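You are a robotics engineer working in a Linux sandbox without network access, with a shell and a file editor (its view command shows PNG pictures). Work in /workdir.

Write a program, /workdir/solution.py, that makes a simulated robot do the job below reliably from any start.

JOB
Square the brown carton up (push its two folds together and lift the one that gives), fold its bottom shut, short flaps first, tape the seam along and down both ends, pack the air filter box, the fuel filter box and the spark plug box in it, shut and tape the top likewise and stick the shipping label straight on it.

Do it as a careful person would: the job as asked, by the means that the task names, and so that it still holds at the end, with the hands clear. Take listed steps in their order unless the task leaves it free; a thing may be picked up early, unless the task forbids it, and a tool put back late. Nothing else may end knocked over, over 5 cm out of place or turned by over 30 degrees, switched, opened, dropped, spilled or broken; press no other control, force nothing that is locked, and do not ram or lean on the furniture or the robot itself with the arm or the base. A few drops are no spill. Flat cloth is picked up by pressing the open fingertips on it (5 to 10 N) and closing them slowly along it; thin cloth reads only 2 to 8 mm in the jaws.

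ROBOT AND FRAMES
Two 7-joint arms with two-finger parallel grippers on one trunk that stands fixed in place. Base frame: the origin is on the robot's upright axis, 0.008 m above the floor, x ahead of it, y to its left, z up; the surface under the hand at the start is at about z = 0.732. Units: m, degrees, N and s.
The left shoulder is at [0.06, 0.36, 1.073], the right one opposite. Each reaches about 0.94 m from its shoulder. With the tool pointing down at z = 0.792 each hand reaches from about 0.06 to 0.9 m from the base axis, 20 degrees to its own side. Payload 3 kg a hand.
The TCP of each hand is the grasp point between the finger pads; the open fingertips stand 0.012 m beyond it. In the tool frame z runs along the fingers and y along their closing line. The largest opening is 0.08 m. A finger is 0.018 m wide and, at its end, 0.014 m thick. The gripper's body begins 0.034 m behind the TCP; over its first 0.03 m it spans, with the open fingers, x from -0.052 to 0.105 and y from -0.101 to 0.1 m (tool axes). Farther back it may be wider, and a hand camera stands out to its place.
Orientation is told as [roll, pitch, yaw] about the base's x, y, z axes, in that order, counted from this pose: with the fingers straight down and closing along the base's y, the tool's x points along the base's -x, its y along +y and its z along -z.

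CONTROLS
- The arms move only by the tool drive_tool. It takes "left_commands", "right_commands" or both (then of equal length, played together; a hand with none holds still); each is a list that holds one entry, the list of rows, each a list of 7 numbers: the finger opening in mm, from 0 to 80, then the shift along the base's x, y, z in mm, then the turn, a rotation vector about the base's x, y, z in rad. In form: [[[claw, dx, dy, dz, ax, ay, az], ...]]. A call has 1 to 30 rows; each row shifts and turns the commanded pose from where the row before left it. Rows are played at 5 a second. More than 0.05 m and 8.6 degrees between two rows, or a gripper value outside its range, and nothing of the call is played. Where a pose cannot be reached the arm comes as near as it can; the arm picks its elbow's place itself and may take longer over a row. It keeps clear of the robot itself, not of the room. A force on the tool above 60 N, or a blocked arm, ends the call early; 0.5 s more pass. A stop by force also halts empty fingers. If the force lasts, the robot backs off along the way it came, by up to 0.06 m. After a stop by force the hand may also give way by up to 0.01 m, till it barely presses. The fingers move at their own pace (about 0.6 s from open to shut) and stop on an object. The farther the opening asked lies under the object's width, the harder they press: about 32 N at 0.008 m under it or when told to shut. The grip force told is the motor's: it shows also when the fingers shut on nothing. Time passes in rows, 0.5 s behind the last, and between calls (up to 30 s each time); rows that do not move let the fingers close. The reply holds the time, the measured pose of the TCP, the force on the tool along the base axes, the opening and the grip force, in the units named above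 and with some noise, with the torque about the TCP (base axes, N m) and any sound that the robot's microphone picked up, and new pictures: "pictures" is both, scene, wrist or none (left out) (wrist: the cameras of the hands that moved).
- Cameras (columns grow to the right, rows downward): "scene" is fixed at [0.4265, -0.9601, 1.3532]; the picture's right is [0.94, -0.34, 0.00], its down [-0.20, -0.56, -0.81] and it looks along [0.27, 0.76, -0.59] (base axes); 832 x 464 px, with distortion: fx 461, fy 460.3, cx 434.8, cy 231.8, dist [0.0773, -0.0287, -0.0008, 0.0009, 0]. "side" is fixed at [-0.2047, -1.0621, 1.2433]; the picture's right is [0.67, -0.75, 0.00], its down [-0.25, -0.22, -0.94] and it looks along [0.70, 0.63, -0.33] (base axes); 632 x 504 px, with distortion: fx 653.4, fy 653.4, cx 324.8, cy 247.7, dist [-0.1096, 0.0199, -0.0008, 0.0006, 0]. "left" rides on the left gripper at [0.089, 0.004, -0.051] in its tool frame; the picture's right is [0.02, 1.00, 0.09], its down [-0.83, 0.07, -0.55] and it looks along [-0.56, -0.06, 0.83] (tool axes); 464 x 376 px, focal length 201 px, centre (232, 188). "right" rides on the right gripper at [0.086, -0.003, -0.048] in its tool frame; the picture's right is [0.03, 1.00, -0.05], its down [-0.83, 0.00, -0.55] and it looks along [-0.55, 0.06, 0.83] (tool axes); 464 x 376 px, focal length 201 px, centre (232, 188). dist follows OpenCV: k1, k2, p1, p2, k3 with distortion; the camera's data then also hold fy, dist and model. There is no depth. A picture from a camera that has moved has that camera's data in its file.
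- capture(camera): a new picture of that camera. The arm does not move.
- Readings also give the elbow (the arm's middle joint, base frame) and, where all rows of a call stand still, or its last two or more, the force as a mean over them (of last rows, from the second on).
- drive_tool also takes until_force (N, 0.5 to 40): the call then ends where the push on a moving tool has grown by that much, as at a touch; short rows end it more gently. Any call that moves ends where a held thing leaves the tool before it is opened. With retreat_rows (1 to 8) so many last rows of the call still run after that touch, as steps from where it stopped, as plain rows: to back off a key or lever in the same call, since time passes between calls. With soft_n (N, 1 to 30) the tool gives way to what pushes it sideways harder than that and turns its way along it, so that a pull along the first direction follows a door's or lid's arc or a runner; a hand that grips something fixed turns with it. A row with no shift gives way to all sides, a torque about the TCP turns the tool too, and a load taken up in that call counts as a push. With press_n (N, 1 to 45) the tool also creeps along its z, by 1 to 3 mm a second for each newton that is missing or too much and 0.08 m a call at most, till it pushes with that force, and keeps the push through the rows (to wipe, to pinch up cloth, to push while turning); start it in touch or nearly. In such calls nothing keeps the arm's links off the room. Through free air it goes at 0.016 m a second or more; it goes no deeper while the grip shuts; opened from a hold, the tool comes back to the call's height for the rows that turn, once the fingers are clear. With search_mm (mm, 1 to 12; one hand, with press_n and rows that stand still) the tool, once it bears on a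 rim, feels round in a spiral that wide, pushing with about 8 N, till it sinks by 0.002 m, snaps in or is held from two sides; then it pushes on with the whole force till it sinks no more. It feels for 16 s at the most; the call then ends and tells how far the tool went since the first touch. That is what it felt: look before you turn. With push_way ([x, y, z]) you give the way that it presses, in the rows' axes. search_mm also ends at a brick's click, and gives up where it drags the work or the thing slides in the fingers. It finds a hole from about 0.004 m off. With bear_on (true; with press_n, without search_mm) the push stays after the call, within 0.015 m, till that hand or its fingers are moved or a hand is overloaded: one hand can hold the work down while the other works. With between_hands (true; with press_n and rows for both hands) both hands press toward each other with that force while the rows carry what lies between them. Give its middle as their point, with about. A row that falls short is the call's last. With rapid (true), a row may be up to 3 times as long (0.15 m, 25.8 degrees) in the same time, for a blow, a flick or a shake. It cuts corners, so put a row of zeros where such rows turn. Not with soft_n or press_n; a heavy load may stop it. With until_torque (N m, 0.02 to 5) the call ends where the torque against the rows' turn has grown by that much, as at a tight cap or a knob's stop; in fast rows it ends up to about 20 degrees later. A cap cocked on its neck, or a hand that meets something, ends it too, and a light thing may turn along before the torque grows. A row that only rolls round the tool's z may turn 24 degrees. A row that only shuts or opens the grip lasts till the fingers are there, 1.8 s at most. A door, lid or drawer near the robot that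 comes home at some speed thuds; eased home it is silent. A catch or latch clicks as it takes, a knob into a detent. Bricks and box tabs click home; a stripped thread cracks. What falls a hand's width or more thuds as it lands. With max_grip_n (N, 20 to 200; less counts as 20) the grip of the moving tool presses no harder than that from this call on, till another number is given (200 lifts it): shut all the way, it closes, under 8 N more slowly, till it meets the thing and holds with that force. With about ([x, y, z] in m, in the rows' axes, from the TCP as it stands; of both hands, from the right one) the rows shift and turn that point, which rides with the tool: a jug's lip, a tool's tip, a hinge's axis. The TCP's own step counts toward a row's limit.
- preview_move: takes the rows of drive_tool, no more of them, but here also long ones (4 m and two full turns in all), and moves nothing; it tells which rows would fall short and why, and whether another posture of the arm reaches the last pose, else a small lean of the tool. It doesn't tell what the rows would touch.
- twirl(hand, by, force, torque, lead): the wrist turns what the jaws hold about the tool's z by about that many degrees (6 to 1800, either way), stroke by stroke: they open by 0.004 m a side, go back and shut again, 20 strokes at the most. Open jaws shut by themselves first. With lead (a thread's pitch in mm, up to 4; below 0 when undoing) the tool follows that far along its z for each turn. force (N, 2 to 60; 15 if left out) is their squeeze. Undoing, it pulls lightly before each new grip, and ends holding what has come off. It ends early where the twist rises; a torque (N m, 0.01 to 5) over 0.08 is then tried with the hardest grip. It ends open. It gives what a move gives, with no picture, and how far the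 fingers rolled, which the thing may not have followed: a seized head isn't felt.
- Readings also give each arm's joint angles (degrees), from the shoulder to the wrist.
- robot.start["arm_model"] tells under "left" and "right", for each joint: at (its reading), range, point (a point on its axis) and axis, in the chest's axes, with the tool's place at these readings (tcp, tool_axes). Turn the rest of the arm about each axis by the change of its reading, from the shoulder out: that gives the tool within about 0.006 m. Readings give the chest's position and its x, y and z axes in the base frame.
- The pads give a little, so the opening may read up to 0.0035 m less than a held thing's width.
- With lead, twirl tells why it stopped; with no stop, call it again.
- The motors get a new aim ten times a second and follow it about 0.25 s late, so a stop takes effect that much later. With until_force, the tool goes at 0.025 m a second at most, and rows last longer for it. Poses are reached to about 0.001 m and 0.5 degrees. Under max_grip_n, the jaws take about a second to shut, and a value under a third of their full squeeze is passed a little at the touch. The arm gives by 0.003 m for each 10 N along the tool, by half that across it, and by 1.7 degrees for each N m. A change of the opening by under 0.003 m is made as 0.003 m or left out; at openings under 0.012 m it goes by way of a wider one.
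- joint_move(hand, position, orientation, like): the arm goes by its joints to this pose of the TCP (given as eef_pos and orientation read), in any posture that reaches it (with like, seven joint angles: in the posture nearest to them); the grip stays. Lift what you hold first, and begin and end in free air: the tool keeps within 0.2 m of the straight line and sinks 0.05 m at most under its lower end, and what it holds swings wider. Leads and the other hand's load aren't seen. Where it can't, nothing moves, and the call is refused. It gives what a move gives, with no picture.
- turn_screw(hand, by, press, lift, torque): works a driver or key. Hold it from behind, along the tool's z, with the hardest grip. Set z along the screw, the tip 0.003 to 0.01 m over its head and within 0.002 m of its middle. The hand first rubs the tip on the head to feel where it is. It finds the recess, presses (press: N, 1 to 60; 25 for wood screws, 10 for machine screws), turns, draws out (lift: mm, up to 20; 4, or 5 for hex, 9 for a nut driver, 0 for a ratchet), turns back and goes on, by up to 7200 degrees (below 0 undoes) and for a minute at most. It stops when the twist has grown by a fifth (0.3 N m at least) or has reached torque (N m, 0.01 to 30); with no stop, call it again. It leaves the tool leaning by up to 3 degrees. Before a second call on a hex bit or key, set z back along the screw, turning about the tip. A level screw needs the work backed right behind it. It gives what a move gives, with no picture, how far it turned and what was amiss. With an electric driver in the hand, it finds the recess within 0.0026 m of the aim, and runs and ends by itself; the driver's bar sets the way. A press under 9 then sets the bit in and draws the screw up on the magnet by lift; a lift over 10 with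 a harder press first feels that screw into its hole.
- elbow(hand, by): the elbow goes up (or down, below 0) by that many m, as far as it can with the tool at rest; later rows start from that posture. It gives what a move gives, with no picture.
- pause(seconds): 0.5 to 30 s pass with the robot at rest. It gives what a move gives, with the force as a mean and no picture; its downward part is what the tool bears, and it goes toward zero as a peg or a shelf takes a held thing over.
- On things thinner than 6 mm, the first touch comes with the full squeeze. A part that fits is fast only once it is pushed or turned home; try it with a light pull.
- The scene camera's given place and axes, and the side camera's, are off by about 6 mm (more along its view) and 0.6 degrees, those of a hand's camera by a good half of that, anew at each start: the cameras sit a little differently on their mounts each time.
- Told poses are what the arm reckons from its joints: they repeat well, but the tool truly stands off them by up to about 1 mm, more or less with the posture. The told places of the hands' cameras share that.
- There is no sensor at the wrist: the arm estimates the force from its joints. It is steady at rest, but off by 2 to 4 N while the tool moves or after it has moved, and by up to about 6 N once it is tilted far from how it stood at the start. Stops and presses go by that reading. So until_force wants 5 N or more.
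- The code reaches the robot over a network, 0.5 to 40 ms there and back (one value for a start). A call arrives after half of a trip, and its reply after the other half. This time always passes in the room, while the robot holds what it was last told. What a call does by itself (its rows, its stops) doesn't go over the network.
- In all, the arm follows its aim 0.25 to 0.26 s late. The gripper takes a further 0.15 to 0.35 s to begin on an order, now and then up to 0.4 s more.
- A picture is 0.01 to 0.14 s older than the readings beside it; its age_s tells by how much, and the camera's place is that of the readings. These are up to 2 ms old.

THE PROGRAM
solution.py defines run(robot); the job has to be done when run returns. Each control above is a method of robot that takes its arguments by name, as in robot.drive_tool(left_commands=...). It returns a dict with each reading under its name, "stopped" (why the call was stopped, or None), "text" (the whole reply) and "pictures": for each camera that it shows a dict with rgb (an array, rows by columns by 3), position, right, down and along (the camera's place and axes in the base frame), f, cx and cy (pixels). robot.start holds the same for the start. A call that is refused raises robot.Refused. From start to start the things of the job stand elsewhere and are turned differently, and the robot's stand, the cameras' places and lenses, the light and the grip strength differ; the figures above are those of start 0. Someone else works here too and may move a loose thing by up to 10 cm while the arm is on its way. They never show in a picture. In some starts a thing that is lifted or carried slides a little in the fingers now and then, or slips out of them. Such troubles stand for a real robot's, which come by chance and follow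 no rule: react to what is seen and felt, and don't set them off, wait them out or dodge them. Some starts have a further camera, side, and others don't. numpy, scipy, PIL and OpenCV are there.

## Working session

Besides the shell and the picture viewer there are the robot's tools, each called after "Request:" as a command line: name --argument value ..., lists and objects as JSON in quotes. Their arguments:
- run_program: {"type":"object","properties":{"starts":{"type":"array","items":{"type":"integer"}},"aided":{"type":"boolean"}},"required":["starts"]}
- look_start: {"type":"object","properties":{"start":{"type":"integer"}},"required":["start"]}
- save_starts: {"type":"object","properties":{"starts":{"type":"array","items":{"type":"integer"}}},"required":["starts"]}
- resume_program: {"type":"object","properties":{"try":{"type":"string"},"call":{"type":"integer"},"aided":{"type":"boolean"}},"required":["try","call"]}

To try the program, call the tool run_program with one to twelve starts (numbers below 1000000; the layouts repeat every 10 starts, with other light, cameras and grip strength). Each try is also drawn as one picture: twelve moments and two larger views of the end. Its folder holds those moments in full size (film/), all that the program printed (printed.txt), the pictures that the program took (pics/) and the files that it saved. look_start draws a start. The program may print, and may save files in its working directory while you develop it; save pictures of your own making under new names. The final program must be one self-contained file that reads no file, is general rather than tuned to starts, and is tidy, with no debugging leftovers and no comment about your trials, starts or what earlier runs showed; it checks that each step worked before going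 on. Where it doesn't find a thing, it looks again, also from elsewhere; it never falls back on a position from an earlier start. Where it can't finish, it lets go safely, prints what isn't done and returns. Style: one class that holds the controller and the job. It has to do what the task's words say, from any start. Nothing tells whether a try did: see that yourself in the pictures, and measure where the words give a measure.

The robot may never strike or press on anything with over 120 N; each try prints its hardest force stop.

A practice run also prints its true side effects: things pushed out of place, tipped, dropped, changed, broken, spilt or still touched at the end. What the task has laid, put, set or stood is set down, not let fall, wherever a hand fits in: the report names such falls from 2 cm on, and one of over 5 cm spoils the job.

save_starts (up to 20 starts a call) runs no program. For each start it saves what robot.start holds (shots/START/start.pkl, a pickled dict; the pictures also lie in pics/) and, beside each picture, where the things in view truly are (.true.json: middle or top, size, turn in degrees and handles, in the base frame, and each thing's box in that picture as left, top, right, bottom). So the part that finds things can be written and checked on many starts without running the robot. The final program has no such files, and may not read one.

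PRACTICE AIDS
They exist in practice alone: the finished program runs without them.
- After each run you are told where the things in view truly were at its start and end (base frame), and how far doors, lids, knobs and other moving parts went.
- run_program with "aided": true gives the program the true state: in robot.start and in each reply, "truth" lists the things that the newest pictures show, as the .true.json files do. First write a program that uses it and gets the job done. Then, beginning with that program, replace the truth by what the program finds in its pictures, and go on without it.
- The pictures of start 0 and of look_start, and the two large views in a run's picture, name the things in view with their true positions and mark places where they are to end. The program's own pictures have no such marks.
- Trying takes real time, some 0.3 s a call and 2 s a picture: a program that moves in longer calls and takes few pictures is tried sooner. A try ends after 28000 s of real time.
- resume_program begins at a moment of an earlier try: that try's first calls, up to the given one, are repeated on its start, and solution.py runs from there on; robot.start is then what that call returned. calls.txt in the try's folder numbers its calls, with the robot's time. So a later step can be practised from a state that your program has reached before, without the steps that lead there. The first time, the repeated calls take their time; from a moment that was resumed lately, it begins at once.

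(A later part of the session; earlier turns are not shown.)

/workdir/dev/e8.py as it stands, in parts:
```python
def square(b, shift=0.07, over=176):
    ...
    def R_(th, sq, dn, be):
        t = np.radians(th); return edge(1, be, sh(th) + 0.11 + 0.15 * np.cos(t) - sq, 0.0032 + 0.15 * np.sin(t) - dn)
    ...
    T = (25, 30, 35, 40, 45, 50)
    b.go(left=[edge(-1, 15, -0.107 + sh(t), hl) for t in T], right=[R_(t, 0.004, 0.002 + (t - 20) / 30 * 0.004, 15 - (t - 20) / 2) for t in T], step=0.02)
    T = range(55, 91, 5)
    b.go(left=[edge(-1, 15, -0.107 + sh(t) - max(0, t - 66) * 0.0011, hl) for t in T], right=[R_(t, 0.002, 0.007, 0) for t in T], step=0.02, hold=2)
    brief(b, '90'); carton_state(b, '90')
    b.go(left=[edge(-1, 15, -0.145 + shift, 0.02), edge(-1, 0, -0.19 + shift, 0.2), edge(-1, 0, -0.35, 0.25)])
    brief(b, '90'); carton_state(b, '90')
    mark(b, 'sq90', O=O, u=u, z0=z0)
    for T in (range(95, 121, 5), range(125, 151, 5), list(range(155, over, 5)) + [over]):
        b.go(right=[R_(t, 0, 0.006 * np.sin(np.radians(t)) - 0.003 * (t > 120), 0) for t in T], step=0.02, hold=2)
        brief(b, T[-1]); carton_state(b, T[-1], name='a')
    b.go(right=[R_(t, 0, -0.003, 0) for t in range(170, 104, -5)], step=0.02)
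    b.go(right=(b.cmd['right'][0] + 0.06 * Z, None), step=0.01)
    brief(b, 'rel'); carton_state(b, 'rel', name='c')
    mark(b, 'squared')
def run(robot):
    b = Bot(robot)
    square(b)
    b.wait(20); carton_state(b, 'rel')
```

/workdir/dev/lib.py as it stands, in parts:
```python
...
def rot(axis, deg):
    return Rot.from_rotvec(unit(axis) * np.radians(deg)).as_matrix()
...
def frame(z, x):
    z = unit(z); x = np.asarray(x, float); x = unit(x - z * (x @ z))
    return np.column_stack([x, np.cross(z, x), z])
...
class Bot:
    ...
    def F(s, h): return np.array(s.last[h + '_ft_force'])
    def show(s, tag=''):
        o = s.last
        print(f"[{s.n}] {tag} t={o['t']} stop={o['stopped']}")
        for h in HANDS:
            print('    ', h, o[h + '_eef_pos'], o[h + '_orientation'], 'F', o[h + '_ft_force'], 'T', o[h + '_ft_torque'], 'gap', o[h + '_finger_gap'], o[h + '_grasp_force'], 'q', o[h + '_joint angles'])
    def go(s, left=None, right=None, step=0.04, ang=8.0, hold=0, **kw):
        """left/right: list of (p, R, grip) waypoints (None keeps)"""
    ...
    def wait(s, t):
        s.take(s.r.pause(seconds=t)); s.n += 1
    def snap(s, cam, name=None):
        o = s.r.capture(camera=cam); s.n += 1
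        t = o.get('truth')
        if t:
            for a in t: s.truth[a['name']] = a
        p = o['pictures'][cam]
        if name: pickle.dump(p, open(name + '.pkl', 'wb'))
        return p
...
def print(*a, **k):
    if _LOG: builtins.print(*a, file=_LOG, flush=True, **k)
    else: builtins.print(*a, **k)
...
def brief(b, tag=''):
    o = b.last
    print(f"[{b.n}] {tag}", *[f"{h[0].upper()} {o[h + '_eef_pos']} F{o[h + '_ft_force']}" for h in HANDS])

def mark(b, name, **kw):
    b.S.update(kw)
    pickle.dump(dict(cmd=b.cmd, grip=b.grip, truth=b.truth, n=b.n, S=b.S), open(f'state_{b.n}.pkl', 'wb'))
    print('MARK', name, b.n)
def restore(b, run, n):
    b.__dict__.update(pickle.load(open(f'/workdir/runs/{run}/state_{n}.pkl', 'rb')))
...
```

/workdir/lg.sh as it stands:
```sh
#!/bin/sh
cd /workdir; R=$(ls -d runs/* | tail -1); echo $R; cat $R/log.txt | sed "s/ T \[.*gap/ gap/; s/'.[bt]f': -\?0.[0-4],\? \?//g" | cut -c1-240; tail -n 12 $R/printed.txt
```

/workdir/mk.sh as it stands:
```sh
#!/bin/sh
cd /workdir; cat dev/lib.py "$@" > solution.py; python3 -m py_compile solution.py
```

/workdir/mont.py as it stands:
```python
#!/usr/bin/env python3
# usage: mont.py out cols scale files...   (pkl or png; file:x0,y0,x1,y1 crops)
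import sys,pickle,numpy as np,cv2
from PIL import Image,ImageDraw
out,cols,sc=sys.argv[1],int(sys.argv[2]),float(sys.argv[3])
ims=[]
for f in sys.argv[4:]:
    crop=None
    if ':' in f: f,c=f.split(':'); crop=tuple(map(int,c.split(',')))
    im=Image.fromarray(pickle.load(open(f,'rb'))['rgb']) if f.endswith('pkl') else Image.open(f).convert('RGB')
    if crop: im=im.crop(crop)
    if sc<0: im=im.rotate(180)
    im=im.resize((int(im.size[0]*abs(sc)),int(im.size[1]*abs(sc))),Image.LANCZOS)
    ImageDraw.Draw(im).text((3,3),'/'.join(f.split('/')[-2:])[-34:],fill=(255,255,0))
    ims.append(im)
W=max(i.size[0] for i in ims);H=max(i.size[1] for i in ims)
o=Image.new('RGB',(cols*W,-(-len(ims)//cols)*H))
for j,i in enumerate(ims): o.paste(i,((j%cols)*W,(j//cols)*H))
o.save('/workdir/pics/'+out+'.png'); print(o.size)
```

```bash
cd /workdir && cat >> dev/lib.py <<'EOF'
def carton_frame(b, tag='', cam='scene', name=None):
    """truth fit: centre, axes (to right wall, to top, to back wall), shear"""
    for k in [k for k in b.truth if k.startswith('brown')]: b.truth.pop(k)
    for c in cam.split(','): b.snap(c, name and name + c)
    t = {k[13:]: v for k, v in b.truth.items() if k.startswith('brown')}
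    th = [t[k]['now'] if k != 'back wall' else 180 - t[k]['now'] for k in ('left wall', 'right wall', 'back wall') if k in t]
    th = th[0] if th else 90.
    s, h = 0.075 * np.cos(np.radians(th)), 0.075 * np.sin(np.radians(th)); e = 0.0017
    mid = dict(front=np.array([-s, 0, -h - e]), back=np.array([s, 0, h + e]), right=np.array([0.11 + e, 0, 0]), left=np.array([-0.11 - e, 0, 0]))
    A, B = [], []
    for k, v in t.items():
        w = k.split()
        if k == '': A.append(mid['front']); B.append(v['centre'])
        elif w[-1] == 'wall':
            A += [mid[w[0]], mid[w[0]] - 0.05 * Y]; B += [v['centre'], np.array(v['centre']) + 0.05 * np.array(v['axis'])]
        elif w[-1] == 'flap':
            A.append(mid[w[0]] + Y * (1 if w[1] == 'top' else -1) * (0.0505 if w[0] in ('front', 'back') else 0.047)); B.append(v['pivot'])
    A, B = np.array(A), np.array(B)
    R = Rot.align_vectors(B - B.mean(0), A - A.mean(0))[0].as_matrix(); C = B.mean(0) - R @ A.mean(0)
    print('  CARTON', tag, C.round(4), 'u', R[:, 0].round(3), 'top', R[:, 1].round(3), 'th', round(th, 1), {''.join(w[0] for w in k.split()[:2]): v['now'] for k, v in sorted(t.items()) if 'flap' in k and abs(v['now']) > 0.4})
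    return C, R, th
EOF
sed -i 's/^def run(robot):/def run8(robot):/' dev/e8.py
python3 - <<'EOF'
import re
s=open('/workdir/dev/e8.py').read()
s=s.replace("(range(95, 121, 5), range(125, 151, 5), list(range(155, over, 5)) + [over])","(range(95, 136, 5),)").replace("- 0.003 * (t > 120)","")
s=s.replace("R_(t, 0, -0.003, 0) for t in range(170, 104, -5)","R_(t, 0, 0.003, 0) for t in range(130, 84, -5)")
open('/workdir/dev/e8.py','w').write(s)
EOF
cat > dev/e9.py <<'EOF'
def clamp(C, u, side, d, gap, de=45, op=60):
    inw = -side * u; de = np.radians(de)
    R = frame(inw * np.cos(de) + d * np.sin(de), -inw)
    return C + side * u * (0.1133 + gap) - R @ [-0.0087, 0, 0.0117], R, op
def turn90(b, C, u, a0, h0, h1, zt, C1=None, u1=None):
    w = np.cross(Z, u)
    C1 = C.copy() if C1 is None else np.array(C1, float); C1[2] = zt + h1
    dd = lambda a: rot(u, a) @ -Z
    both = lambda L, **k: b.go(left=[clamp(c, u, -1, dd(a), g) for c, a, g in L], right=[clamp(c, u, 1, dd(a), g) for c, a, g in L], **k)
    both([(C + 0.16 * Z, a0, 0.05)]); both([(C, a0, 0.015)]); b.show('pre')
    both([(C, a0, -0.005)], step=0.006, hold=2); brief(b, 'sq'); carton_frame(b, 'sq', name='g')
    top = C * [1, 1, 0] + Z * (zt + 0.17); top1 = C1 * [1, 1, 0] + Z * (zt + 0.17)
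    both([(top, a0, -0.005)] + [(top + (top1 - top) * k / 15, a0 - 6 * k, -0.005) for k in range(1, 16)], step=0.02, hold=2)
    b.show('turned'); carton_frame(b, 'turned', name='t')
    both([(C1 + 0.001 * Z, a0 - 90, -0.005)], step=0.01, hold=2); brief(b, 'down')
    both([(C1, a0 - 90, 0.015)], step=0.006); both([(C1 + 0.1 * Z, a0 - 90, 0.05), (C1 + 0.2 * Z, 0, 0.08)])
    return carton_frame(b, 'stood', name='s')
def run(robot):
    b = Bot(robot)
    zt = b.truth['brown carton']['foot_top_z'][0]
    square(b, shift=0.05)
    C, R, th = carton_frame(b, 'lying')
    b.go(right=(b.cmd['right'][0] + 0.06 * Z + 0.05 * R[:, 0], None))
    turn90(b, C, R[:, 0], 30, 0.078, 0.1255, zt, C1=[0.64, -0.14, 0])
    mark(b, 'stood', zt=zt)
EOF
./mk.sh dev/e8.py dev/e9.py
```

```text
(no output)
```

Request:
run_program --starts '[16]' --aided true

```text
start 16: the program ran to its end; ended at 48 s after 32 calls; force stops 0; side effects: none; picture: runs/014_start16/film.png
truly, at the start (base frame, m): brown carton middle [0.703, -0.138, 0.747], turned -86.0 degrees; air filter box middle [0.68, 0.252, 0.765], turned 167.0 degrees; brown carton inside top [0.658, -0.141, 0.824], turned -86.0 degrees; fuel filter box middle [0.796, 0.106, 0.765], turned 158.0 degrees; spark plug box middle [0.667, 0.14, 0.759], turned 64.0 degrees; shipping label middle [0.857, 0.215, 0.821], turned -112.0 degrees; brown carton back bottom flap middle [0.625, -0.294, 0.756], turned to 0.0 degrees (shut 90.0, open 0.0); brown carton right bottom flap middle [0.632, -0.328, 0.75], turned to -0.0 degrees (shut 90.0, open 0.0); brown carton back wall middle [0.714, -0.287, 0.756], turned to 178.0 degrees (shut 90.0, open 0.0); brown carton right wall middle [0.716, -0.322, 0.75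], turned to 2.0 degrees (shut 90.0, open 0.0); brown carton front bottom flap middle [0.614, -0.144, 0.747], turned to 0.0 degrees (shut 90.0, open 0.0); brown carton left bottom flap middle [0.616, -0.109, 0.754], turned to 0.0 degrees (shut 90.0, open 0.0); brown carton back top flap middle [0.802, -0.281, 0.756], turned to 0.0 degrees (shut 90.0, open 0.0); brown carton left wall middle [0.7, -0.103, 0.754], turned to 2.0 degrees (shut 90.0, open 0.0); brown carton right top flap middle [0.801, -0.316, 0.75], turned to -0.0 degrees (shut 90.0, open 0.0); label feeder middle [0.881, 0.205, 0.783], turned -112.0 degrees
truly, at the end (base frame, m): brown carton middle [0.663, -0.018, 0.747], turned -94.0 degrees; air filter box middle [0.68, 0.252, 0.765], turned 167.0 degrees; brown carton inside top [0.618, -0.015, 0.824], turned -94.0 degrees; fuel filter box middle [0.796, 0.106, 0.765], turned 158.0 degrees; spark plug box middle [0.667, 0.14, 0.759], turned 64.0 degrees; shipping label middle [0.857, 0.215, 0.821], turned -112.0 degrees; brown carton left bottom flap middle [0.582, 0.047, 0.804], turned to -0.0 degrees (shut 90.0, open 0.0); brown carton left wall middle [0.667, 0.04, 0.804], turned to 45.2 degrees (shut 90.0, open 0.0); brown carton back bottom flap middle [0.566, -0.117, 0.858], turned to 0.1 degrees (shut 90.0, open 0.0); brown carton back wall middle [0.655, -0.123, 0.858], turned to 134.8 degrees (shut 90.0, open 0.0); brown carton left top flap middle [0.752, 0.034, 0.804], turned to 0.0 degrees (shut 90.0, open 0.0); brown carton back top flap middle [0.743, -0.13, 0.858], turned to 0.1 degrees (shut 90.0, open 0.0); brown carton right wall middle [0.651, -0.182, 0.801], turned to 45.2 degrees (shut 90.0, open 0.0); brown carton right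 top flap middle [0.735, -0.188, 0.801], turned to -0.0 degrees (shut 90.0, open 0.0); brown carton right bottom flap middle [0.566, -0.175, 0.801], turned to -0.0 degrees (shut 90.0, open 0.0); brown carton front bottom flap middle [0.574, -0.011, 0.748], turned to 1.3 degrees (shut 90.0, open 0.0)
truly, parts that move: brown carton back bottom flap turns from 90 (shut) to 0 (open) degrees: 0 at the start, 0 to 0.1 on the way, 0.1 at the end; brown carton right bottom flap turns from 90 (shut) to 0 (open) degrees: -0 at the start, -0 to -0 on the way, -0 at the end; brown carton back wall turns from 90 (shut) to 0 (open) degrees: 178 at the start, 46 to 178 on the way, 134.8 at the end; brown carton right wall turns from 90 (shut) to 0 (open) degrees: 2 at the start, 2 to 134 on the way, 45.2 at the end; brown carton front bottom flap turns from 90 (shut) to 0 (open) degrees: 0 at the start, 0 to 1.3 on the way, 1.3 at the end; brown carton left bottom flap turns from 90 (shut) to 0 (open) degrees: 0 at the start, 0 to 0 on the way, -0 at the end; brown carton back top flap turns from 90 (shut) to 0 (open) degrees: 0 at the start, 0 to 0.1 on the way, 0.1 at the end; brown carton left wall turns from 90 (shut) to 0 (open) degrees: 2 at the start, 2 to 134 on the way, 45.2 at the end
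```

```bash
cd /workdir && ./lg.sh | tail -n +8; R=$(ls -d runs/* | tail -1); python3 mont.py m 2 0.8 $R/gscene.pkl $R/tscene.pkl $R/sscene.pkl
```

```text
MARK sq90 15
[16] 135 L [0.6773, 0.2185, 1.0092] F[0.8, 0.7, -0.1] R [0.7083, -0.1985, 0.8699] F[2.6, 3.3, 10.7]
  CARTON 135 ([0.708, -0.185, 0.747], -86.0, 0) {'bw': 46.0, 'lw': 134.0, 'rw': 134.0}
[19] rel L [0.6775, 0.2183, 1.009] F[1.2, 1.3, 0.4] R [0.715, -0.3151, 0.9668] F[0.8, -0.2, -1.5]
  CARTON rel ([0.707, -0.192, 0.747], -86.0, 0) {'bw': 105.5, 'lw': 74.5, 'rw': 74.5}
MARK squared 20
  CARTON lying [ 0.7088 -0.2117  0.8215] u [ 0.071 -0.997 -0.003] top [ 0.998  0.071 -0.001] th 74.5 {}
[24] pre t=35.5 stop=None
     left [0.6967, -0.0696, 0.8246] [39.3, -37.6, -112.5] F [1.1, 2.2, -0.6] gap 0.06 0.0 q [-4.8, 65.7, 47.3, 98.2, 9.4, -12.0, -103.9]
     right [0.7175, -0.3549, 0.8233] [-39.4, -37.9, 120.8] F [1.6, 1.9, -0.6] gap 0.06 0.1 q [-34.6, 44.4, 29.6, 105.8, 55.9, 39.1, -167.1]
[25] sq L [0.6987, -0.0878, 0.824] F[-0.7, 7.0, 2.2] R [0.7162, -0.3372, 0.8237] F[1.7, -3.7, -0.8]
  CARTON sq [ 0.7024 -0.2158  0.8415] u [ 0.138 -0.978  0.159] top [ 0.99   0.14  -0.001] th 73.3 {}
[27] turned t=42.2 stop=None
     left [0.6323, -0.0173, 0.9186] [-67.6, -20.9, -45.3] F [3.0, -0.5, -0.2] gap 0.06 0.0 q [-9.6, 58.6, 40.9, 78.7, 32.1, 76.9, -52.1]
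     right [0.6498, -0.2628, 0.9162] [67.9, -20.7, 53.1] F [1.9, 1.4, 1.1] gap 0.06 0.0 q [-17.2, 55.9, 19.1, 68.9, 29.9, 109.7, -69.3]
  CARTON turned [ 0.6576 -0.1012  0.8089] u [-0.081 -0.997 -0.007] top [ 0.997 -0.081  0.001] th 52.5 {'fb': 1.3}
[29] down L [0.6323, -0.0175, 0.8749] F[1.1, 0.4, 0.0] R [0.6495, -0.2629, 0.8737] F[0.4, 2.1, 0.7]
  CARTON stood [ 0.6588 -0.0706  0.8027] u [-0.073 -0.997 -0.009] top [ 0.997 -0.073  0.002] th 45.2 {'fb': 1.3}
MARK stood 32
(1330, 742)
```

View /workdir/pics/m.png

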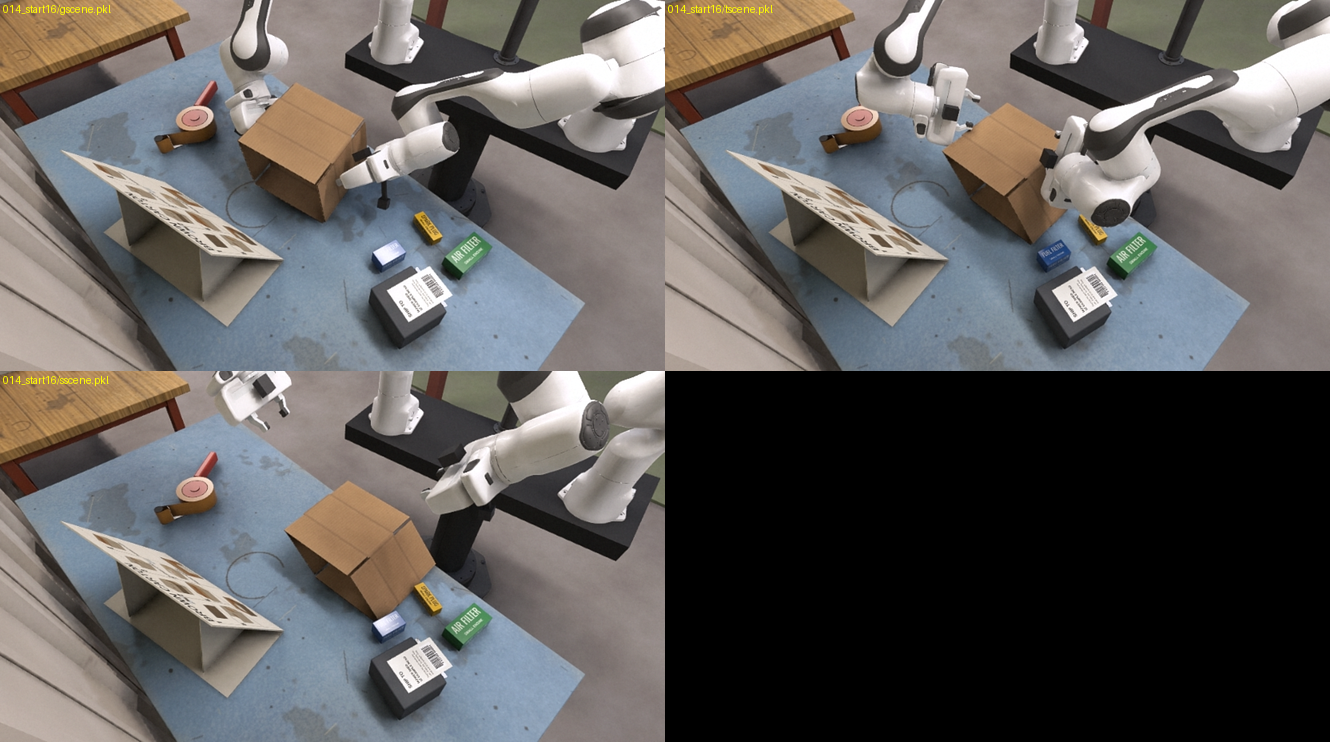

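```bash
cd /workdir && cat > dev/e10.py <<'EOF'
def run(robot):
    b = Bot(robot); restore(b, '014_start16', 15)
    O, u, z0 = b.S['O'], b.S['u'], b.S['z0']
    R = frame(-Z, u)
    def R_(th, dn):
        t = np.radians(th); return O + u * (0.16 + 0.15 * np.cos(t)) + Z * (z0[1] + 0.0032 + 0.15 * np.sin(t) - dn) - R @ [-0.0087, 0, 0.0117], R, 50
    def ang():
        b.snap('scene'); return round(180 - b.truth['brown carton back wall']['now'], 1)
    def regrab():
        c = np.array(b.truth['brown carton back wall']['centre']); th = ang()
        def P(t, dn): return c + u * (0.06 + 0.15 * (np.cos(np.radians(t)) - np.cos(np.radians(th)))) + Z * (0.0017 + 0.0117 - dn + 0.15 * (np.sin(np.radians(t)) - np.sin(np.radians(th)))), R, 50
        b.go(right=P(th, -0.02)); b.go(right=P(th, 0.005), step=0.01)
        return th, P
    b.go(right=[R_(t, 0.005) for t in range(95, 136, 5)], step=0.02, hold=2); print(ang())
    b.go(right=[R_(t, 0.003) for t in range(130, 104, -5)], step=0.02, hold=2); print(ang())
    b.go(right=(b.cmd['right'][0] + 0.04 * Z, None), step=0.004)
    print('free', ang(), (b.wait(1), ang())[1], (b.wait(5), ang())[1], (b.wait(30), ang())[1])
    for tgt, dwell, rel in ((133, 30, 105), (90, 1, 90), (90, 30, 90), (100, 1, 100), (110, 1, 110), (80, 1, 80), (70, 1, 70), (60, 1, 60), (50, 1, 50)):
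        th, P = regrab()
        b.go(right=[P(t, 0.005) for t in np.linspace(th, tgt, 12)[1:]], hold=2); a = ang(); f0 = b.F('right'); b.wait(dwell); f1 = b.F('right')
        if rel != tgt: b.go(right=[P(t, 0.005) for t in np.linspace(tgt, rel, 7)[1:]], hold=1)
        a2 = ang()
        b.go(right=(b.cmd['right'][0] + 0.05 * Z, None), step=0.004)
        print((tgt, dwell, rel), a, f0, f1, a2, 'free', ang(), (b.wait(1), ang())[1], (b.wait(5), ang())[1], (b.wait(30), ang())[1])
EOF
./mk.sh dev/e10.py; head -20 runs/014_start16/calls.txt | cut -c1-150
```

```text
1 3.1 s drive_tool
2 4.2 s drive_tool
3 5.7 s drive_tool
4 6.6 s drive_tool
5 8.2 s drive_tool
6 9.1 s drive_tool
7 10.2 s drive_tool
8 11.6 s drive_tool
9 12.7 s drive_tool
10 14.6 s drive_tool
11 16.3 s drive_tool
12 18.9 s drive_tool
13 18.9 s capture
14 22.6 s drive_tool
15 22.6 s capture
16 25.3 s drive_tool
17 25.3 s capture
18 27.9 s drive_tool
19 29.6 s drive_tool
20 29.6 s capture
```

Request:
resume_program --try "014_start16" --call 15 --aided true

```text
start 16: the program ran to its end; ended at 554 s after 148 calls; force stops 0; side effects: none; picture: runs/015_start16/film.png
truly, at the start (base frame, m): brown carton middle [0.703, -0.138, 0.747], turned -86.0 degrees; air filter box middle [0.68, 0.252, 0.765], turned 167.0 degrees; brown carton inside top [0.658, -0.141, 0.824], turned -86.0 degrees; fuel filter box middle [0.796, 0.106, 0.765], turned 158.0 degrees; spark plug box middle [0.667, 0.14, 0.759], turned 64.0 degrees; shipping label middle [0.857, 0.215, 0.821], turned -112.0 degrees; brown carton back bottom flap middle [0.625, -0.294, 0.756], turned to 0.0 degrees (shut 90.0, open 0.0); brown carton right bottom flap middle [0.632, -0.328, 0.75], turned to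 -0.0 degrees (shut 90.0, open 0.0); brown carton back wall middle [0.714, -0.287, 0.756], turned to 178.0 degrees (shut 90.0, open 0.0); brown carton right wall middle [0.716, -0.322, 0.75], turned to 2.0 degrees (shut 90.0, open 0.0); brown carton front bottom flap middle [0.614, -0.144, 0.747], turned to 0.0 degrees (shut 90.0, open 0.0); brown carton left bottom flap middle [0.616, -0.109, 0.754], turned to 0.0 degrees (shut 90.0, open 0.0); brown carton back top flap middle [0.802, -0.281, 0.756], turned to 0.0 degrees (shut 90.0, open 0.0); brown carton left wall middle [0.7, -0.103, 0.754], turned to 2.0 degrees (shut 90.0, open 0.0); brown carton right top flap middle [0.801, -0.316, 0.75], turned to -0.0 degrees (shut 90.0, open 0.0); label feeder middle [0.881, 0.205, 0.783], turned -112.0 degrees
truly, at the end (base frame, m): brown carton middle [0.708, -0.132, 0.747], turned -87.0 degrees; air filter box middle [0.68, 0.252, 0.765], turned 167.0 degrees; brown carton inside top [0.663, -0.134, 0.824], turned -87.0 degrees; fuel filter box middle [0.796, 0.106, 0.765], turned 158.0 degrees; spark plug box middle [0.667, 0.14, 0.759], turned 64.0 degrees; shipping label middle [0.857, 0.215, 0.821], turned -112.0 degrees; brown carton back wall middle [0.712, -0.205, 0.882], turned to 119.1 degrees (shut 90.0, open 0.0); brown carton right wall middle [0.715, -0.28, 0.814], turned to 60.9 degrees (shut 90.0, open 0.0); brown carton back bottom flap middle [0.623, -0.209, 0.882], turned to 0.0 degrees (shut 90.0, open 0.0); brown carton right bottom flap middle [0.631, -0.284, 0.814], turned to 0.0 degrees (shut 90.0, open 0.0); brown carton back top flap middle [0.8, -0.201, 0.882], turned to 0.0 degrees (shut 90.0, open 0.0); brown carton right top flap middle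 [0.8, -0.276, 0.814], turned to 0.0 degrees (shut 90.0, open 0.0); brown carton front bottom flap middle [0.619, -0.137, 0.747], turned to 0.1 degrees (shut 90.0, open 0.0); brown carton front top flap middle [0.797, -0.128, 0.747], turned to 0.0 degrees (shut 90.0, open 0.0); brown carton left wall middle [0.704, -0.057, 0.816], turned to 60.9 degrees (shut 90.0, open 0.0); brown carton left bottom flap middle [0.619, -0.061, 0.816], turned to -0.0 degrees (shut 90.0, open 0.0)
truly, parts that move: brown carton back bottom flap turns from 90 (shut) to 0 (open) degrees: 0 at the start, 0 to 0 on the way, 0 at the end; brown carton right bottom flap turns from 90 (shut) to 0 (open) degrees: -0 at the start, -0 to -0 on the way, 0 at the end; brown carton back wall turns from 90 (shut) to 0 (open) degrees: 178 at the start, 45 to 178 on the way, 119.1 at the end; brown carton right wall turns from 90 (shut) to 0 (open) degrees: 2 at the start, 2 to 135 on the way, 60.9 at the end; brown carton front bottom flap turns from 90 (shut) to 0 (open) degrees: 0 at the start, 0 to 0.1 on the way, 0.1 at the end; brown carton left bottom flap turns from 90 (shut) to 0 (open) degrees: 0 at the start, 0 to 0 on the way, -0 at the end; brown carton back top flap turns from 90 (shut) to 0 (open) degrees: 0 at the start, 0 to 0 on the way, 0 at the end; brown carton left wall turns from 90 (shut) to 0 (open) degrees: 2 at the start, 2 to 135 on the way, 60.9 at the end
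```

```bash
cd /workdir && ./lg.sh
```

```text
runs/015_start16
   TEXT ['taken']
134.3
107.3
free 74.5 74.5 74.5 74.5
(133, 30, 105) 135.0 [ 0.4 -0.9  1.6] [ 0.3 -0.8  1.6] 108.1 free 92.5 92.5 92.5 92.5
(90, 1, 90) 90.2 [-1.4  1.8  9.7] [-1.3  2.   9.6] 90.2 free 90.0 90.0 90.0 90.0
(90, 30, 90) 90.2 [-2.  -1.3 11.7] [ 0.1 -1.1 11.3] 90.2 free 90.1 90.1 90.1 90.1
(100, 1, 100) 100.5 [0.3 1.2 9.4] [0.3 1.  9.3] 100.5 free 92.5 92.5 92.5 92.5
(110, 1, 110) 111.0 [ 0.7  2.9 10.8] [ 0.8  2.7 10.8] 111.0 free 92.5 92.5 92.5 92.5
(80, 1, 80) 79.8 [-1.8 -1.2 11.5] [-1.7 -1.2 11.5] 79.8 free 80.1 80.1 80.1 80.1
(70, 1, 70) 62.6 [ 0.7 -1.   0.4] [ 0.  -0.3 -0.3] 62.6 free 62.6 62.6 62.6 62.6
(60, 1, 60) 53.6 [0.9 1.  0. ] [1.  1.1 0.1] 53.6 free 61.1 61.1 61.1 61.1
   OFF right 0.0047 0.1
(50, 1, 50) 44.3 [0.5 1.1 0.5] [0.3 1.1 0.8] 44.4 free 60.9 60.9 60.9 60.9
```

```bash
cd /workdir
python3 - <<'EOF'
s=open('/workdir/dev/e8.py').read()
s=s.replace("    b.go(right=[R_(t, 0, 0.003, 0) for t in range(130, 84, -5)], step=0.02)","    b.wait(30); b.wait(30)\n    b.go(right=[R_(t, 0, 0.004, 0) for t in list(range(130, 94, -5)) + [92]], step=0.02, hold=1)")
open('/workdir/dev/e8.py','w').write(s)
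s=open('/workdir/dev/e9.py').read()
s=s.replace("de=45","de=40")
open('/workdir/dev/e9.py','w').write(s)
EOF
./mk.sh dev/e8.py dev/e9.py
```

```text
(no output)
```

Request:
run_program --starts '[16]' --aided true

```text
start 16: the program ran to its end; ended at 110 s after 34 calls; force stops 0; side effects: none; picture: runs/016_start16/film.png
truly, at the start (base frame, m): brown carton middle [0.703, -0.138, 0.747], turned -86.0 degrees; air filter box middle [0.68, 0.252, 0.765], turned 167.0 degrees; brown carton inside top [0.658, -0.141, 0.824], turned -86.0 degrees; fuel filter box middle [0.796, 0.106, 0.765], turned 158.0 degrees; spark plug box middle [0.667, 0.14, 0.759], turned 64.0 degrees; shipping label middle [0.857, 0.215, 0.821], turned -112.0 degrees; brown carton back bottom flap middle [0.625, -0.294, 0.756], turned to 0.0 degrees (shut 90.0, open 0.0); brown carton right bottom flap middle [0.632, -0.328, 0.75], turned to -0.0 degrees (shut 90.0, open 0.0); brown carton back wall middle [0.714, -0.287, 0.756], turned to 178.0 degrees (shut 90.0, open 0.0); brown carton right wall middle [0.716, -0.322, 0.75], turned to 2.0 degrees (shut 90.0, open 0.0); brown carton front bottom flap middle [0.614, -0.144, 0.747], turned to 0.0 degrees (shut 90.0, open 0.0); brown carton left bottom flap middle [0.616, -0.109, 0.754], turned to 0.0 degrees (shut 90.0, open 0.0); brown carton back top flap middle [0.802, -0.281, 0.756], turned to 0.0 degrees (shut 90.0, open 0.0); brown carton left wall middle [0.7, -0.103, 0.754], turned to 2.0 degrees (shut 90.0, open 0.0); brown carton right top flap middle [0.801, -0.316, 0.75], turned to -0.0 degrees (shut 90.0, open 0.0); label feeder middle [0.881, 0.205, 0.783], turned -112.0 degrees
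truly, at the end (base frame, m): brown carton middle [0.619, -0.224, 0.747], turned -84.0 degrees; air filter box middle [0.68, 0.252, 0.765], turned 167.0 degrees; brown carton inside top [0.575, -0.228, 0.824], turned -84.0 degrees; fuel filter box middle [0.796, 0.106, 0.765], turned 158.0 degrees; spark plug box middle [0.667, 0.14, 0.759], turned 64.0 degrees; shipping label middle [0.857, 0.215, 0.821], turned -112.0 degrees; brown carton back wall middle [0.619, -0.217, 0.901], turned to 87.5 degrees (shut 90.0, open 0.0); brown carton back top flap middle [0.707, -0.209, 0.901], turned to 0.0 degrees (shut 90.0, open 0.0); brown carton back bottom flap middle [0.53, -0.226, 0.901], turned to 0.0 degrees (shut 90.0, open 0.0); brown carton right wall middle [0.63, -0.332, 0.824], turned to 92.5 degrees (shut 90.0, open 0.0); brown carton right top flap middle [0.714, -0.323, 0.824], turned to 1.3 degrees (shut 90.0, open 0.0); brown carton right bottom flap middle [0.545, -0.34, 0.824], turned to 0.0 degrees (shut 90.0, open 0.0); brown carton left wall middle [0.608, -0.109, 0.824], turned to 92.5 degrees (shut 90.0, open 0.0); brown carton left top flap middle [0.693, -0.101, 0.824], turned to 0.2 degrees (shut 90.0, open 0.0); brown carton left bottom flap middle [0.524, -0.118, 0.824], turned to -0.0 degrees (shut 90.0, open 0.0); brown carton front top flap middle [0.708, -0.215, 0.748], turned to 0.8 degrees (shut 90.0, open 0.0)
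truly, parts that move: brown carton back bottom flap turns from 90 (shut) to 0 (open) degrees: 0 at the start, 0 to 0 on the way, 0 at the end; brown carton right bottom flap turns from 90 (shut) to 0 (open) degrees: -0 at the start, -0 to -0 on the way, 0 at the end; brown carton back wall turns from 90 (shut) to 0 (open) degrees: 178 at the start, 45 to 178 on the way, 87.5 at the end; brown carton right wall turns from 90 (shut) to 0 (open) degrees: 2 at the start, 2 to 135 on the way, 92.5 at the end; brown carton front bottom flap turns from 90 (shut) to 0 (open) degrees: 0 at the start, 0 to 0 on the way, 0 at the end; brown carton left bottom flap turns from 90 (shut) to 0 (open) degrees: 0 at the start, 0 to 0 on the way, -0 at the end; brown carton back top flap turns from 90 (shut) to 0 (open) degrees: 0 at the start, 0 to 0 on the way, 0 at the end; brown carton left wall turns from 90 (shut) to 0 (open) degrees: 2 at the start, 2 to 135 on the way, 92.5 at the end
```

```bash
cd /workdir && ./lg.sh | tail -n +8; R=$(ls -d runs/* | tail -1); python3 mont.py m 3 0.8 $R/{g,t,s}scene.pkl:180,0,760,400
```

```text
MARK sq90 15
[16] 135 L [0.6777, 0.2184, 1.0087] F[1.7, 0.3, -1.3] R [0.7084, -0.1986, 0.8686] F[-2.5, 2.7, 9.4]
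  CARTON 135 ([0.708, -0.186, 0.747], -86.0, 0) {'bw': 45.2, 'lw': 134.8, 'rw': 134.8}
[21] rel L [0.678, 0.2181, 1.0085] F[1.8, 0.3, -1.1] R [0.714, -0.3012, 0.9668] F[0.2, 0.3, -2.6]
  CARTON rel ([0.707, -0.197, 0.747], -86.0, 0) {'bw': 87.5, 'lw': 92.5, 'rw': 92.5}
MARK squared 22
  CARTON lying [ 0.707  -0.1934  0.824 ] u [ 0.071 -0.997  0.   ] top [0.997 0.071 0.   ] th 92.5 {}
[26] pre t=96.3 stop=None
     left [0.695, -0.0516, 0.8257] [42.3, -41.6, -117.0] F [0.6, 1.8, 0.3] gap 0.06 0.0 q [-14.1, 71.8, 57.4, 100.5, 16.3, -11.0, -121.1]
     right [0.7167, -0.336, 0.8253] [-42.2, -41.7, 125.0] F [2.2, 1.9, -0.1] gap 0.06 0.0 q [-34.1, 45.7, 29.6, 104.3, 56.9, 43.7, -167.8]
[27] sq L [0.6991, -0.0661, 0.8248] F[0.0, 10.0, -1.1] R [0.7159, -0.3225, 0.8255] F[2.0, -8.5, -1.4]
  CARTON sq [ 0.707  -0.1944  0.824 ] u [ 0.063 -0.998  0.001] top [ 0.998  0.063 -0.   ] th 90.9 {}
[29] turned t=103.0 stop=None
     left [0.6329, -0.012, 0.9165] [-69.0, -22.3, -39.7] F [0.0, 12.1, -0.9] gap 0.06 0.2 q [-12.3, 56.4, 41.6, 84.7, 36.7, 71.3, -54.9]
     right [0.653, -0.2661, 0.9224] [68.6, -23.1, 47.8] F [5.0, -5.8, 14.9] gap 0.0592 0.0 q [-19.5, 53.2, 19.5, 73.7, 33.7, 105.7, -70.3]
  CARTON turned [ 0.6197 -0.1636  0.8218] u [ 0.06  -0.998 -0.01 ] top [ 0.998  0.06  -0.   ] th 110.0 {'ft': 1.3, 'rt': 0.9}
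[31] down L [0.6322, -0.0128, 0.8706] F[2.2, 9.5, -6.2] R [0.6519, -0.2628, 0.8826] F[-0.1, -2.4, 23.7]
  CARTON stood [ 0.619  -0.2205  0.824 ] u [ 0.096 -0.995  0.001] top [ 0.995  0.096 -0.001] th 92.5 {'ft': 0.8, 'rt': 1.3}
MARK stood 34
(1392, 320)
```

View /workdir/pics/m.png

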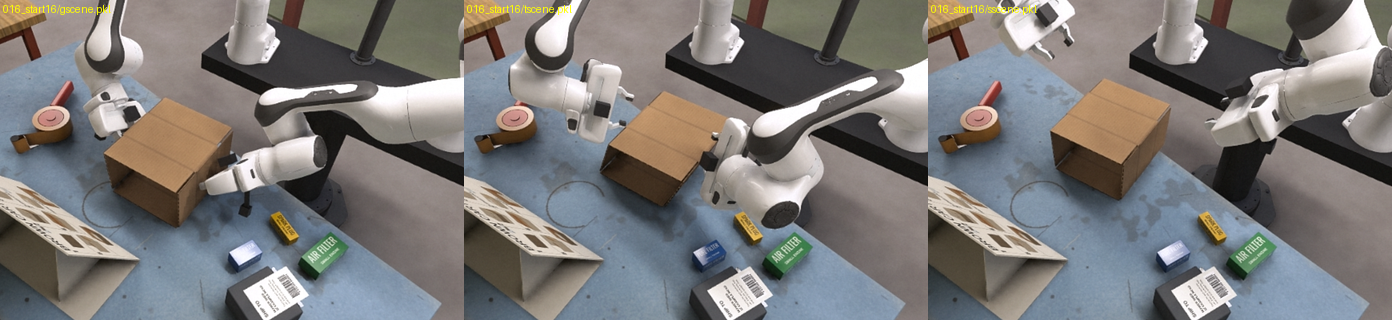

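```bash
cd /workdir && cat > dev/e11.py <<'EOF'
def run(robot):
    b = Bot(robot); restore(b, '016_start16', 22); zt = 0.746
    C, R, th = carton_frame(b, 'lying'); u = R[:, 0]
    b.go(right=(b.cmd['right'][0] + 0.06 * Z + 0.05 * R[:, 0], None))
    a0 = 30; C1 = np.array([0.64, -0.14, zt + 0.1255]); g = -0.008
    dd = lambda a: rot(u, a) @ -Z
    both = lambda L, **k: b.go(left=[clamp(c, u, -1, dd(a), g) for c, a, g in L], right=[clamp(c, u, 1, dd(a), g) for c, a, g in L], **k)
    both([(C + 0.16 * Z, a0, 0.05)]); both([(C, a0, 0.015)])
    both([(C, a0, g)], step=0.006, hold=2); brief(b, 'sq'); carton_frame(b, 'sq')
    top = C * [1, 1, 0] + Z * (zt + 0.17); top1 = C1 * [1, 1, 0] + Z * (zt + 0.17)
    both([(C + 0.01 * Z, a0, g)], step=0.004); brief(b); carton_frame(b)
    both([(top, a0, g)], step=0.008); brief(b); carton_frame(b, name='g')
    for j in range(0, 30, 6):
        both([(top + (top1 - top) * k / 30, a0 - 3 * k, g) for k in range(j + 1, j + 7)]); brief(b); carton_frame(b, name='t')
    both([(C1 + 0.001 * Z, a0 - 90, g)], step=0.005, hold=2); brief(b, 'down')
    both([(C1, a0 - 90, 0.015)], step=0.006); both([(C1 + 0.1 * Z, a0 - 90, 0.05), (C1 + 0.2 * Z, 0, 0.08)])
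    carton_frame(b, 'stood', name='s')
    mark(b, 'stood', zt=zt)
EOF
./mk.sh dev/e8.py dev/e9.py dev/e11.py
```

```text
(no output)
```

Request:
resume_program --try "016_start16" --call 22 --aided true

```text
start 16: the program ran to its end; ended at 119 s after 24 calls; force stops 0; side effects: none; picture: runs/017_start16/film.png
truly, at the start (base frame, m): brown carton middle [0.703, -0.138, 0.747], turned -86.0 degrees; air filter box middle [0.68, 0.252, 0.765], turned 167.0 degrees; brown carton inside top [0.658, -0.141, 0.824], turned -86.0 degrees; fuel filter box middle [0.796, 0.106, 0.765], turned 158.0 degrees; spark plug box middle [0.667, 0.14, 0.759], turned 64.0 degrees; shipping label middle [0.857, 0.215, 0.821], turned -112.0 degrees; brown carton back bottom flap middle [0.625, -0.294, 0.756], turned to 0.0 degrees (shut 90.0, open 0.0); brown carton right bottom flap middle [0.632, -0.328, 0.75], turned to -0.0 degrees (shut 90.0, open 0.0); brown carton back wall middle [0.714, -0.287, 0.756], turned to 178.0 degrees (shut 90.0, open 0.0); brown carton right wall middle [0.716, -0.322, 0.75], turned to 2.0 degrees (shut 90.0, open 0.0); brown carton front bottom flap middle [0.614, -0.144, 0.747], turned to 0.0 degrees (shut 90.0, open 0.0); brown carton left bottom flap middle [0.616, -0.109, 0.754], turned to 0.0 degrees (shut 90.0, open 0.0); brown carton back top flap middle [0.802, -0.281, 0.756], turned to 0.0 degrees (shut 90.0, open 0.0); brown carton left wall middle [0.7, -0.103, 0.754], turned to 2.0 degrees (shut 90.0, open 0.0); brown carton right top flap middle [0.801, -0.316, 0.75], turned to -0.0 degrees (shut 90.0, open 0.0); label feeder middle [0.881, 0.205, 0.783], turned -112.0 degrees
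truly, at the end (base frame, m): brown carton middle [0.623, -0.262, 0.747], turned -85.0 degrees; air filter box middle [0.68, 0.252, 0.765], turned 167.0 degrees; brown carton inside top [0.578, -0.266, 0.824], turned -85.0 degrees; fuel filter box middle [0.796, 0.106, 0.765], turned 158.0 degrees; spark plug box middle [0.667, 0.14, 0.759], turned 64.0 degrees; shipping label middle [0.857, 0.215, 0.821], turned -112.0 degrees; brown carton back wall middle [0.622, -0.255, 0.901], turned to 87.5 degrees (shut 90.0, open 0.0); brown carton back top flap middle [0.71, -0.246, 0.901], turned to 0.0 degrees (shut 90.0, open 0.0); brown carton back bottom flap middle [0.533, -0.263, 0.901], turned to 0.0 degrees (shut 90.0, open 0.0); brown carton right wall middle [0.633, -0.37, 0.824], turned to 92.5 degrees (shut 90.0, open 0.0); brown carton right top flap middle [0.717, -0.361, 0.824], turned to 0.4 degrees (shut 90.0, open 0.0); brown carton right bottom flap middle [0.548, -0.377, 0.824], turned to 0.0 degrees (shut 90.0, open 0.0); brown carton left wall middle [0.612, -0.147, 0.824], turned to 92.5 degrees (shut 90.0, open 0.0); brown carton left top flap middle [0.696, -0.139, 0.824], turned to 0.3 degrees (shut 90.0, open 0.0); brown carton left bottom flap middle [0.527, -0.155, 0.824], turned to -0.0 degrees (shut 90.0, open 0.0); brown carton front top flap middle [0.711, -0.253, 0.748], turned to 1.2 degrees (shut 90.0, open 0.0)
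truly, parts that move: brown carton back bottom flap turns from 90 (shut) to 0 (open) degrees: 0 at the start, 0 to 0 on the way, 0 at the end; brown carton right bottom flap turns from 90 (shut) to 0 (open) degrees: -0 at the start, -0 to -0 on the way, 0 at the end; brown carton back wall turns from 90 (shut) to 0 (open) degrees: 178 at the start, 45 to 178 on the way, 87.5 at the end; brown carton right wall turns from 90 (shut) to 0 (open) degrees: 2 at the start, 2 to 135 on the way, 92.5 at the end; brown carton front bottom flap turns from 90 (shut) to 0 (open) degrees: 0 at the start, 0 to 0 on the way, 0 at the end; brown carton left bottom flap turns from 90 (shut) to 0 (open) degrees: 0 at the start, 0 to 0 on the way, -0 at the end; brown carton back top flap turns from 90 (shut) to 0 (open) degrees: 0 at the start, 0 to 0 on the way, 0 at the end; brown carton left wall turns from 90 (shut) to 0 (open) degrees: 2 at the start, 2 to 135 on the way, 92.5 at the end
```

```bash
cd /workdir && ./lg.sh; R=$(ls -d runs/* | tail -1); python3 mont.py m 3 0.8 $R/{g,t,s}scene.pkl:180,0,760,400
```

```text
runs/017_start16
   TEXT ['taken']
  CARTON lying [ 0.707  -0.1934  0.824 ] u [ 0.071 -0.997  0.   ] top [0.997 0.071 0.   ] th 92.5 {}
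[27] sq L [0.6996, -0.0669, 0.8253] F[-0.4, 13.6, -0.5] R [0.7161, -0.3232, 0.8254] F[2.7, -12.8, -1.0]
  CARTON sq [ 0.7069 -0.195   0.824 ] u [ 0.065 -0.998  0.001] top [ 0.998  0.065 -0.   ] th 90.6 {}
[29]  L [0.6995, -0.0669, 0.8346] F[0.3, 17.0, -1.6] R [0.7159, -0.323, 0.835] F[3.0, -12.6, -1.8]
  CARTON  [ 0.7067 -0.1953  0.824 ] u [ 0.068 -0.998 -0.   ] top [ 0.998  0.068 -0.   ] th 90.4 {}
[31]  L [0.6985, -0.0674, 0.9173] F[-0.8, 15.3, -2.2] R [0.7153, -0.3219, 0.9173] F[1.8, -10.8, -2.8]
  CARTON  [ 0.7067 -0.1945  0.8245] u [ 0.071 -0.997 -0.   ] top [ 0.997  0.071 -0.001] th 90.1 {}
[33]  L [0.6859, -0.0563, 0.9178] F[0.0, 13.9, -0.7] R [0.7028, -0.3109, 0.9177] F[2.9, -12.9, -2.7]
  CARTON  [ 0.683  -0.1847  0.8326] u [ 0.069 -0.998  0.   ] top [ 0.993  0.069 -0.095] th 90.3 {'ft': 2.5}
[35]  L [0.6732, -0.0454, 0.918] F[1.2, 13.7, -2.6] R [0.6894, -0.3002, 0.9178] F[1.9, -13.5, -0.4]
  CARTON  [ 0.6627 -0.175   0.8415] u [ 0.068 -0.998 -0.005] top [ 0.983  0.068 -0.172] th 90.9 {'ft': 2.7}
[37]  L [0.6604, -0.0361, 0.9207] F[-1.0, 13.9, 4.5] R [0.677, -0.2879, 0.9208] F[-1.2, -11.8, 7.7]
  CARTON  [ 0.6463 -0.1676  0.839 ] u [ 0.068 -0.998  0.   ] top [ 0.98   0.067 -0.188] th 93.3 {'ft': 5.6}
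[39]  L [0.6478, -0.0244, 0.9235] F[1.6, 12.2, 10.7] R [0.6652, -0.2746, 0.9238] F[1.8, -6.8, 14.0]
  CARTON  [ 0.6352 -0.1618  0.8263] u [ 0.071 -0.997  0.002] top [ 0.996  0.071 -0.061] th 98.6 {'ft': 3.6}
[41]  L [0.6339, -0.0147, 0.9177] F[1.0, 12.8, 0.2] R [0.6518, -0.265, 0.9196] F[1.7, -9.6, 5.2]
  CARTON  [ 0.616  -0.1741  0.817 ] u [ 0.079 -0.997 -0.002] top [0.997 0.079 0.001] th 116.6 {'ft': 1.3}
[43] down L [0.6329, -0.0168, 0.8749] F[5.6, 6.2, -2.0] R [0.6527, -0.2629, 0.8905] F[-3.4, -6.8, 39.3]
  CARTON stood [ 0.6222 -0.2583  0.8241] u [ 0.094 -0.996  0.001] top [0.996 0.094 0.001] th 92.5 {'ft': 1.2}
MARK stood 46
(1392, 320)
```

View /workdir/pics/m.png

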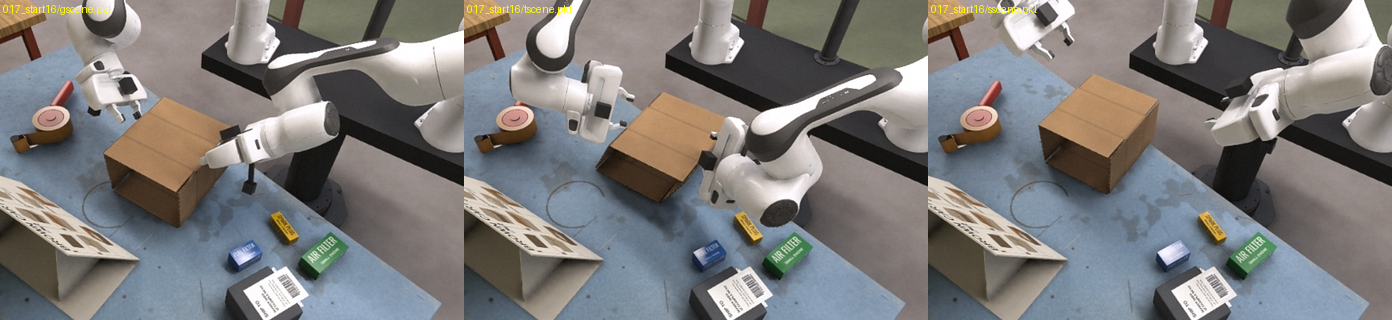

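```bash
cd /workdir && cat > dev/e11.py <<'EOF'
def run(robot):
    b = Bot(robot); restore(b, '016_start16', 22); zt = 0.746
    C, R, th = carton_frame(b, 'lying'); u = R[:, 0]
    b.go(right=(b.cmd['right'][0] + 0.06 * Z + 0.05 * R[:, 0], None))
    dd = lambda a: rot(u, a) @ -Z
    for a0, de, gs in ((0, 40, (-0.008, -0.014, -0.02)), (0, 15, (-0.008, -0.014, -0.02))):
        both = lambda L, **k: b.go(left=[clamp(c, u, -1, dd(a), g, de) for c, a, g in L], right=[clamp(c, u, 1, dd(a), g, de) for c, a, g in L], **k)
        C_ = C + (0.04 * Z if de < 30 else 0)
        both([(C_ + 0.16 * Z, a0, 0.05)]); both([(C_, a0, 0.015)], hold=2); brief(b, 'free')
        both([(C_ + 0.02 * Z, a0, 0.015)], step=0.004, hold=2); brief(b, 'free up')
        both([(C_, a0, 0.015)], step=0.004, hold=2); brief(b, 'free down')
        for g in gs:
            both([(C_, a0, g)], step=0.006, hold=2); brief(b, 'sq')
            both([(C_ + 0.02 * Z, a0, g)], step=0.004, hold=2); brief(b, 'up'); carton_frame(b)
            b.wait(5); carton_frame(b)
            both([(C_, a0, g)], step=0.004, hold=2); brief(b, 'down')
        both([(C_ - 0.02 * Z, a0, g)], step=0.004, hold=2); brief(b, 'slide down')
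        both([(C_, a0, 0.015)], step=0.006)
EOF
./mk.sh dev/e8.py dev/e9.py dev/e11.py
```

```text
(no output)
```

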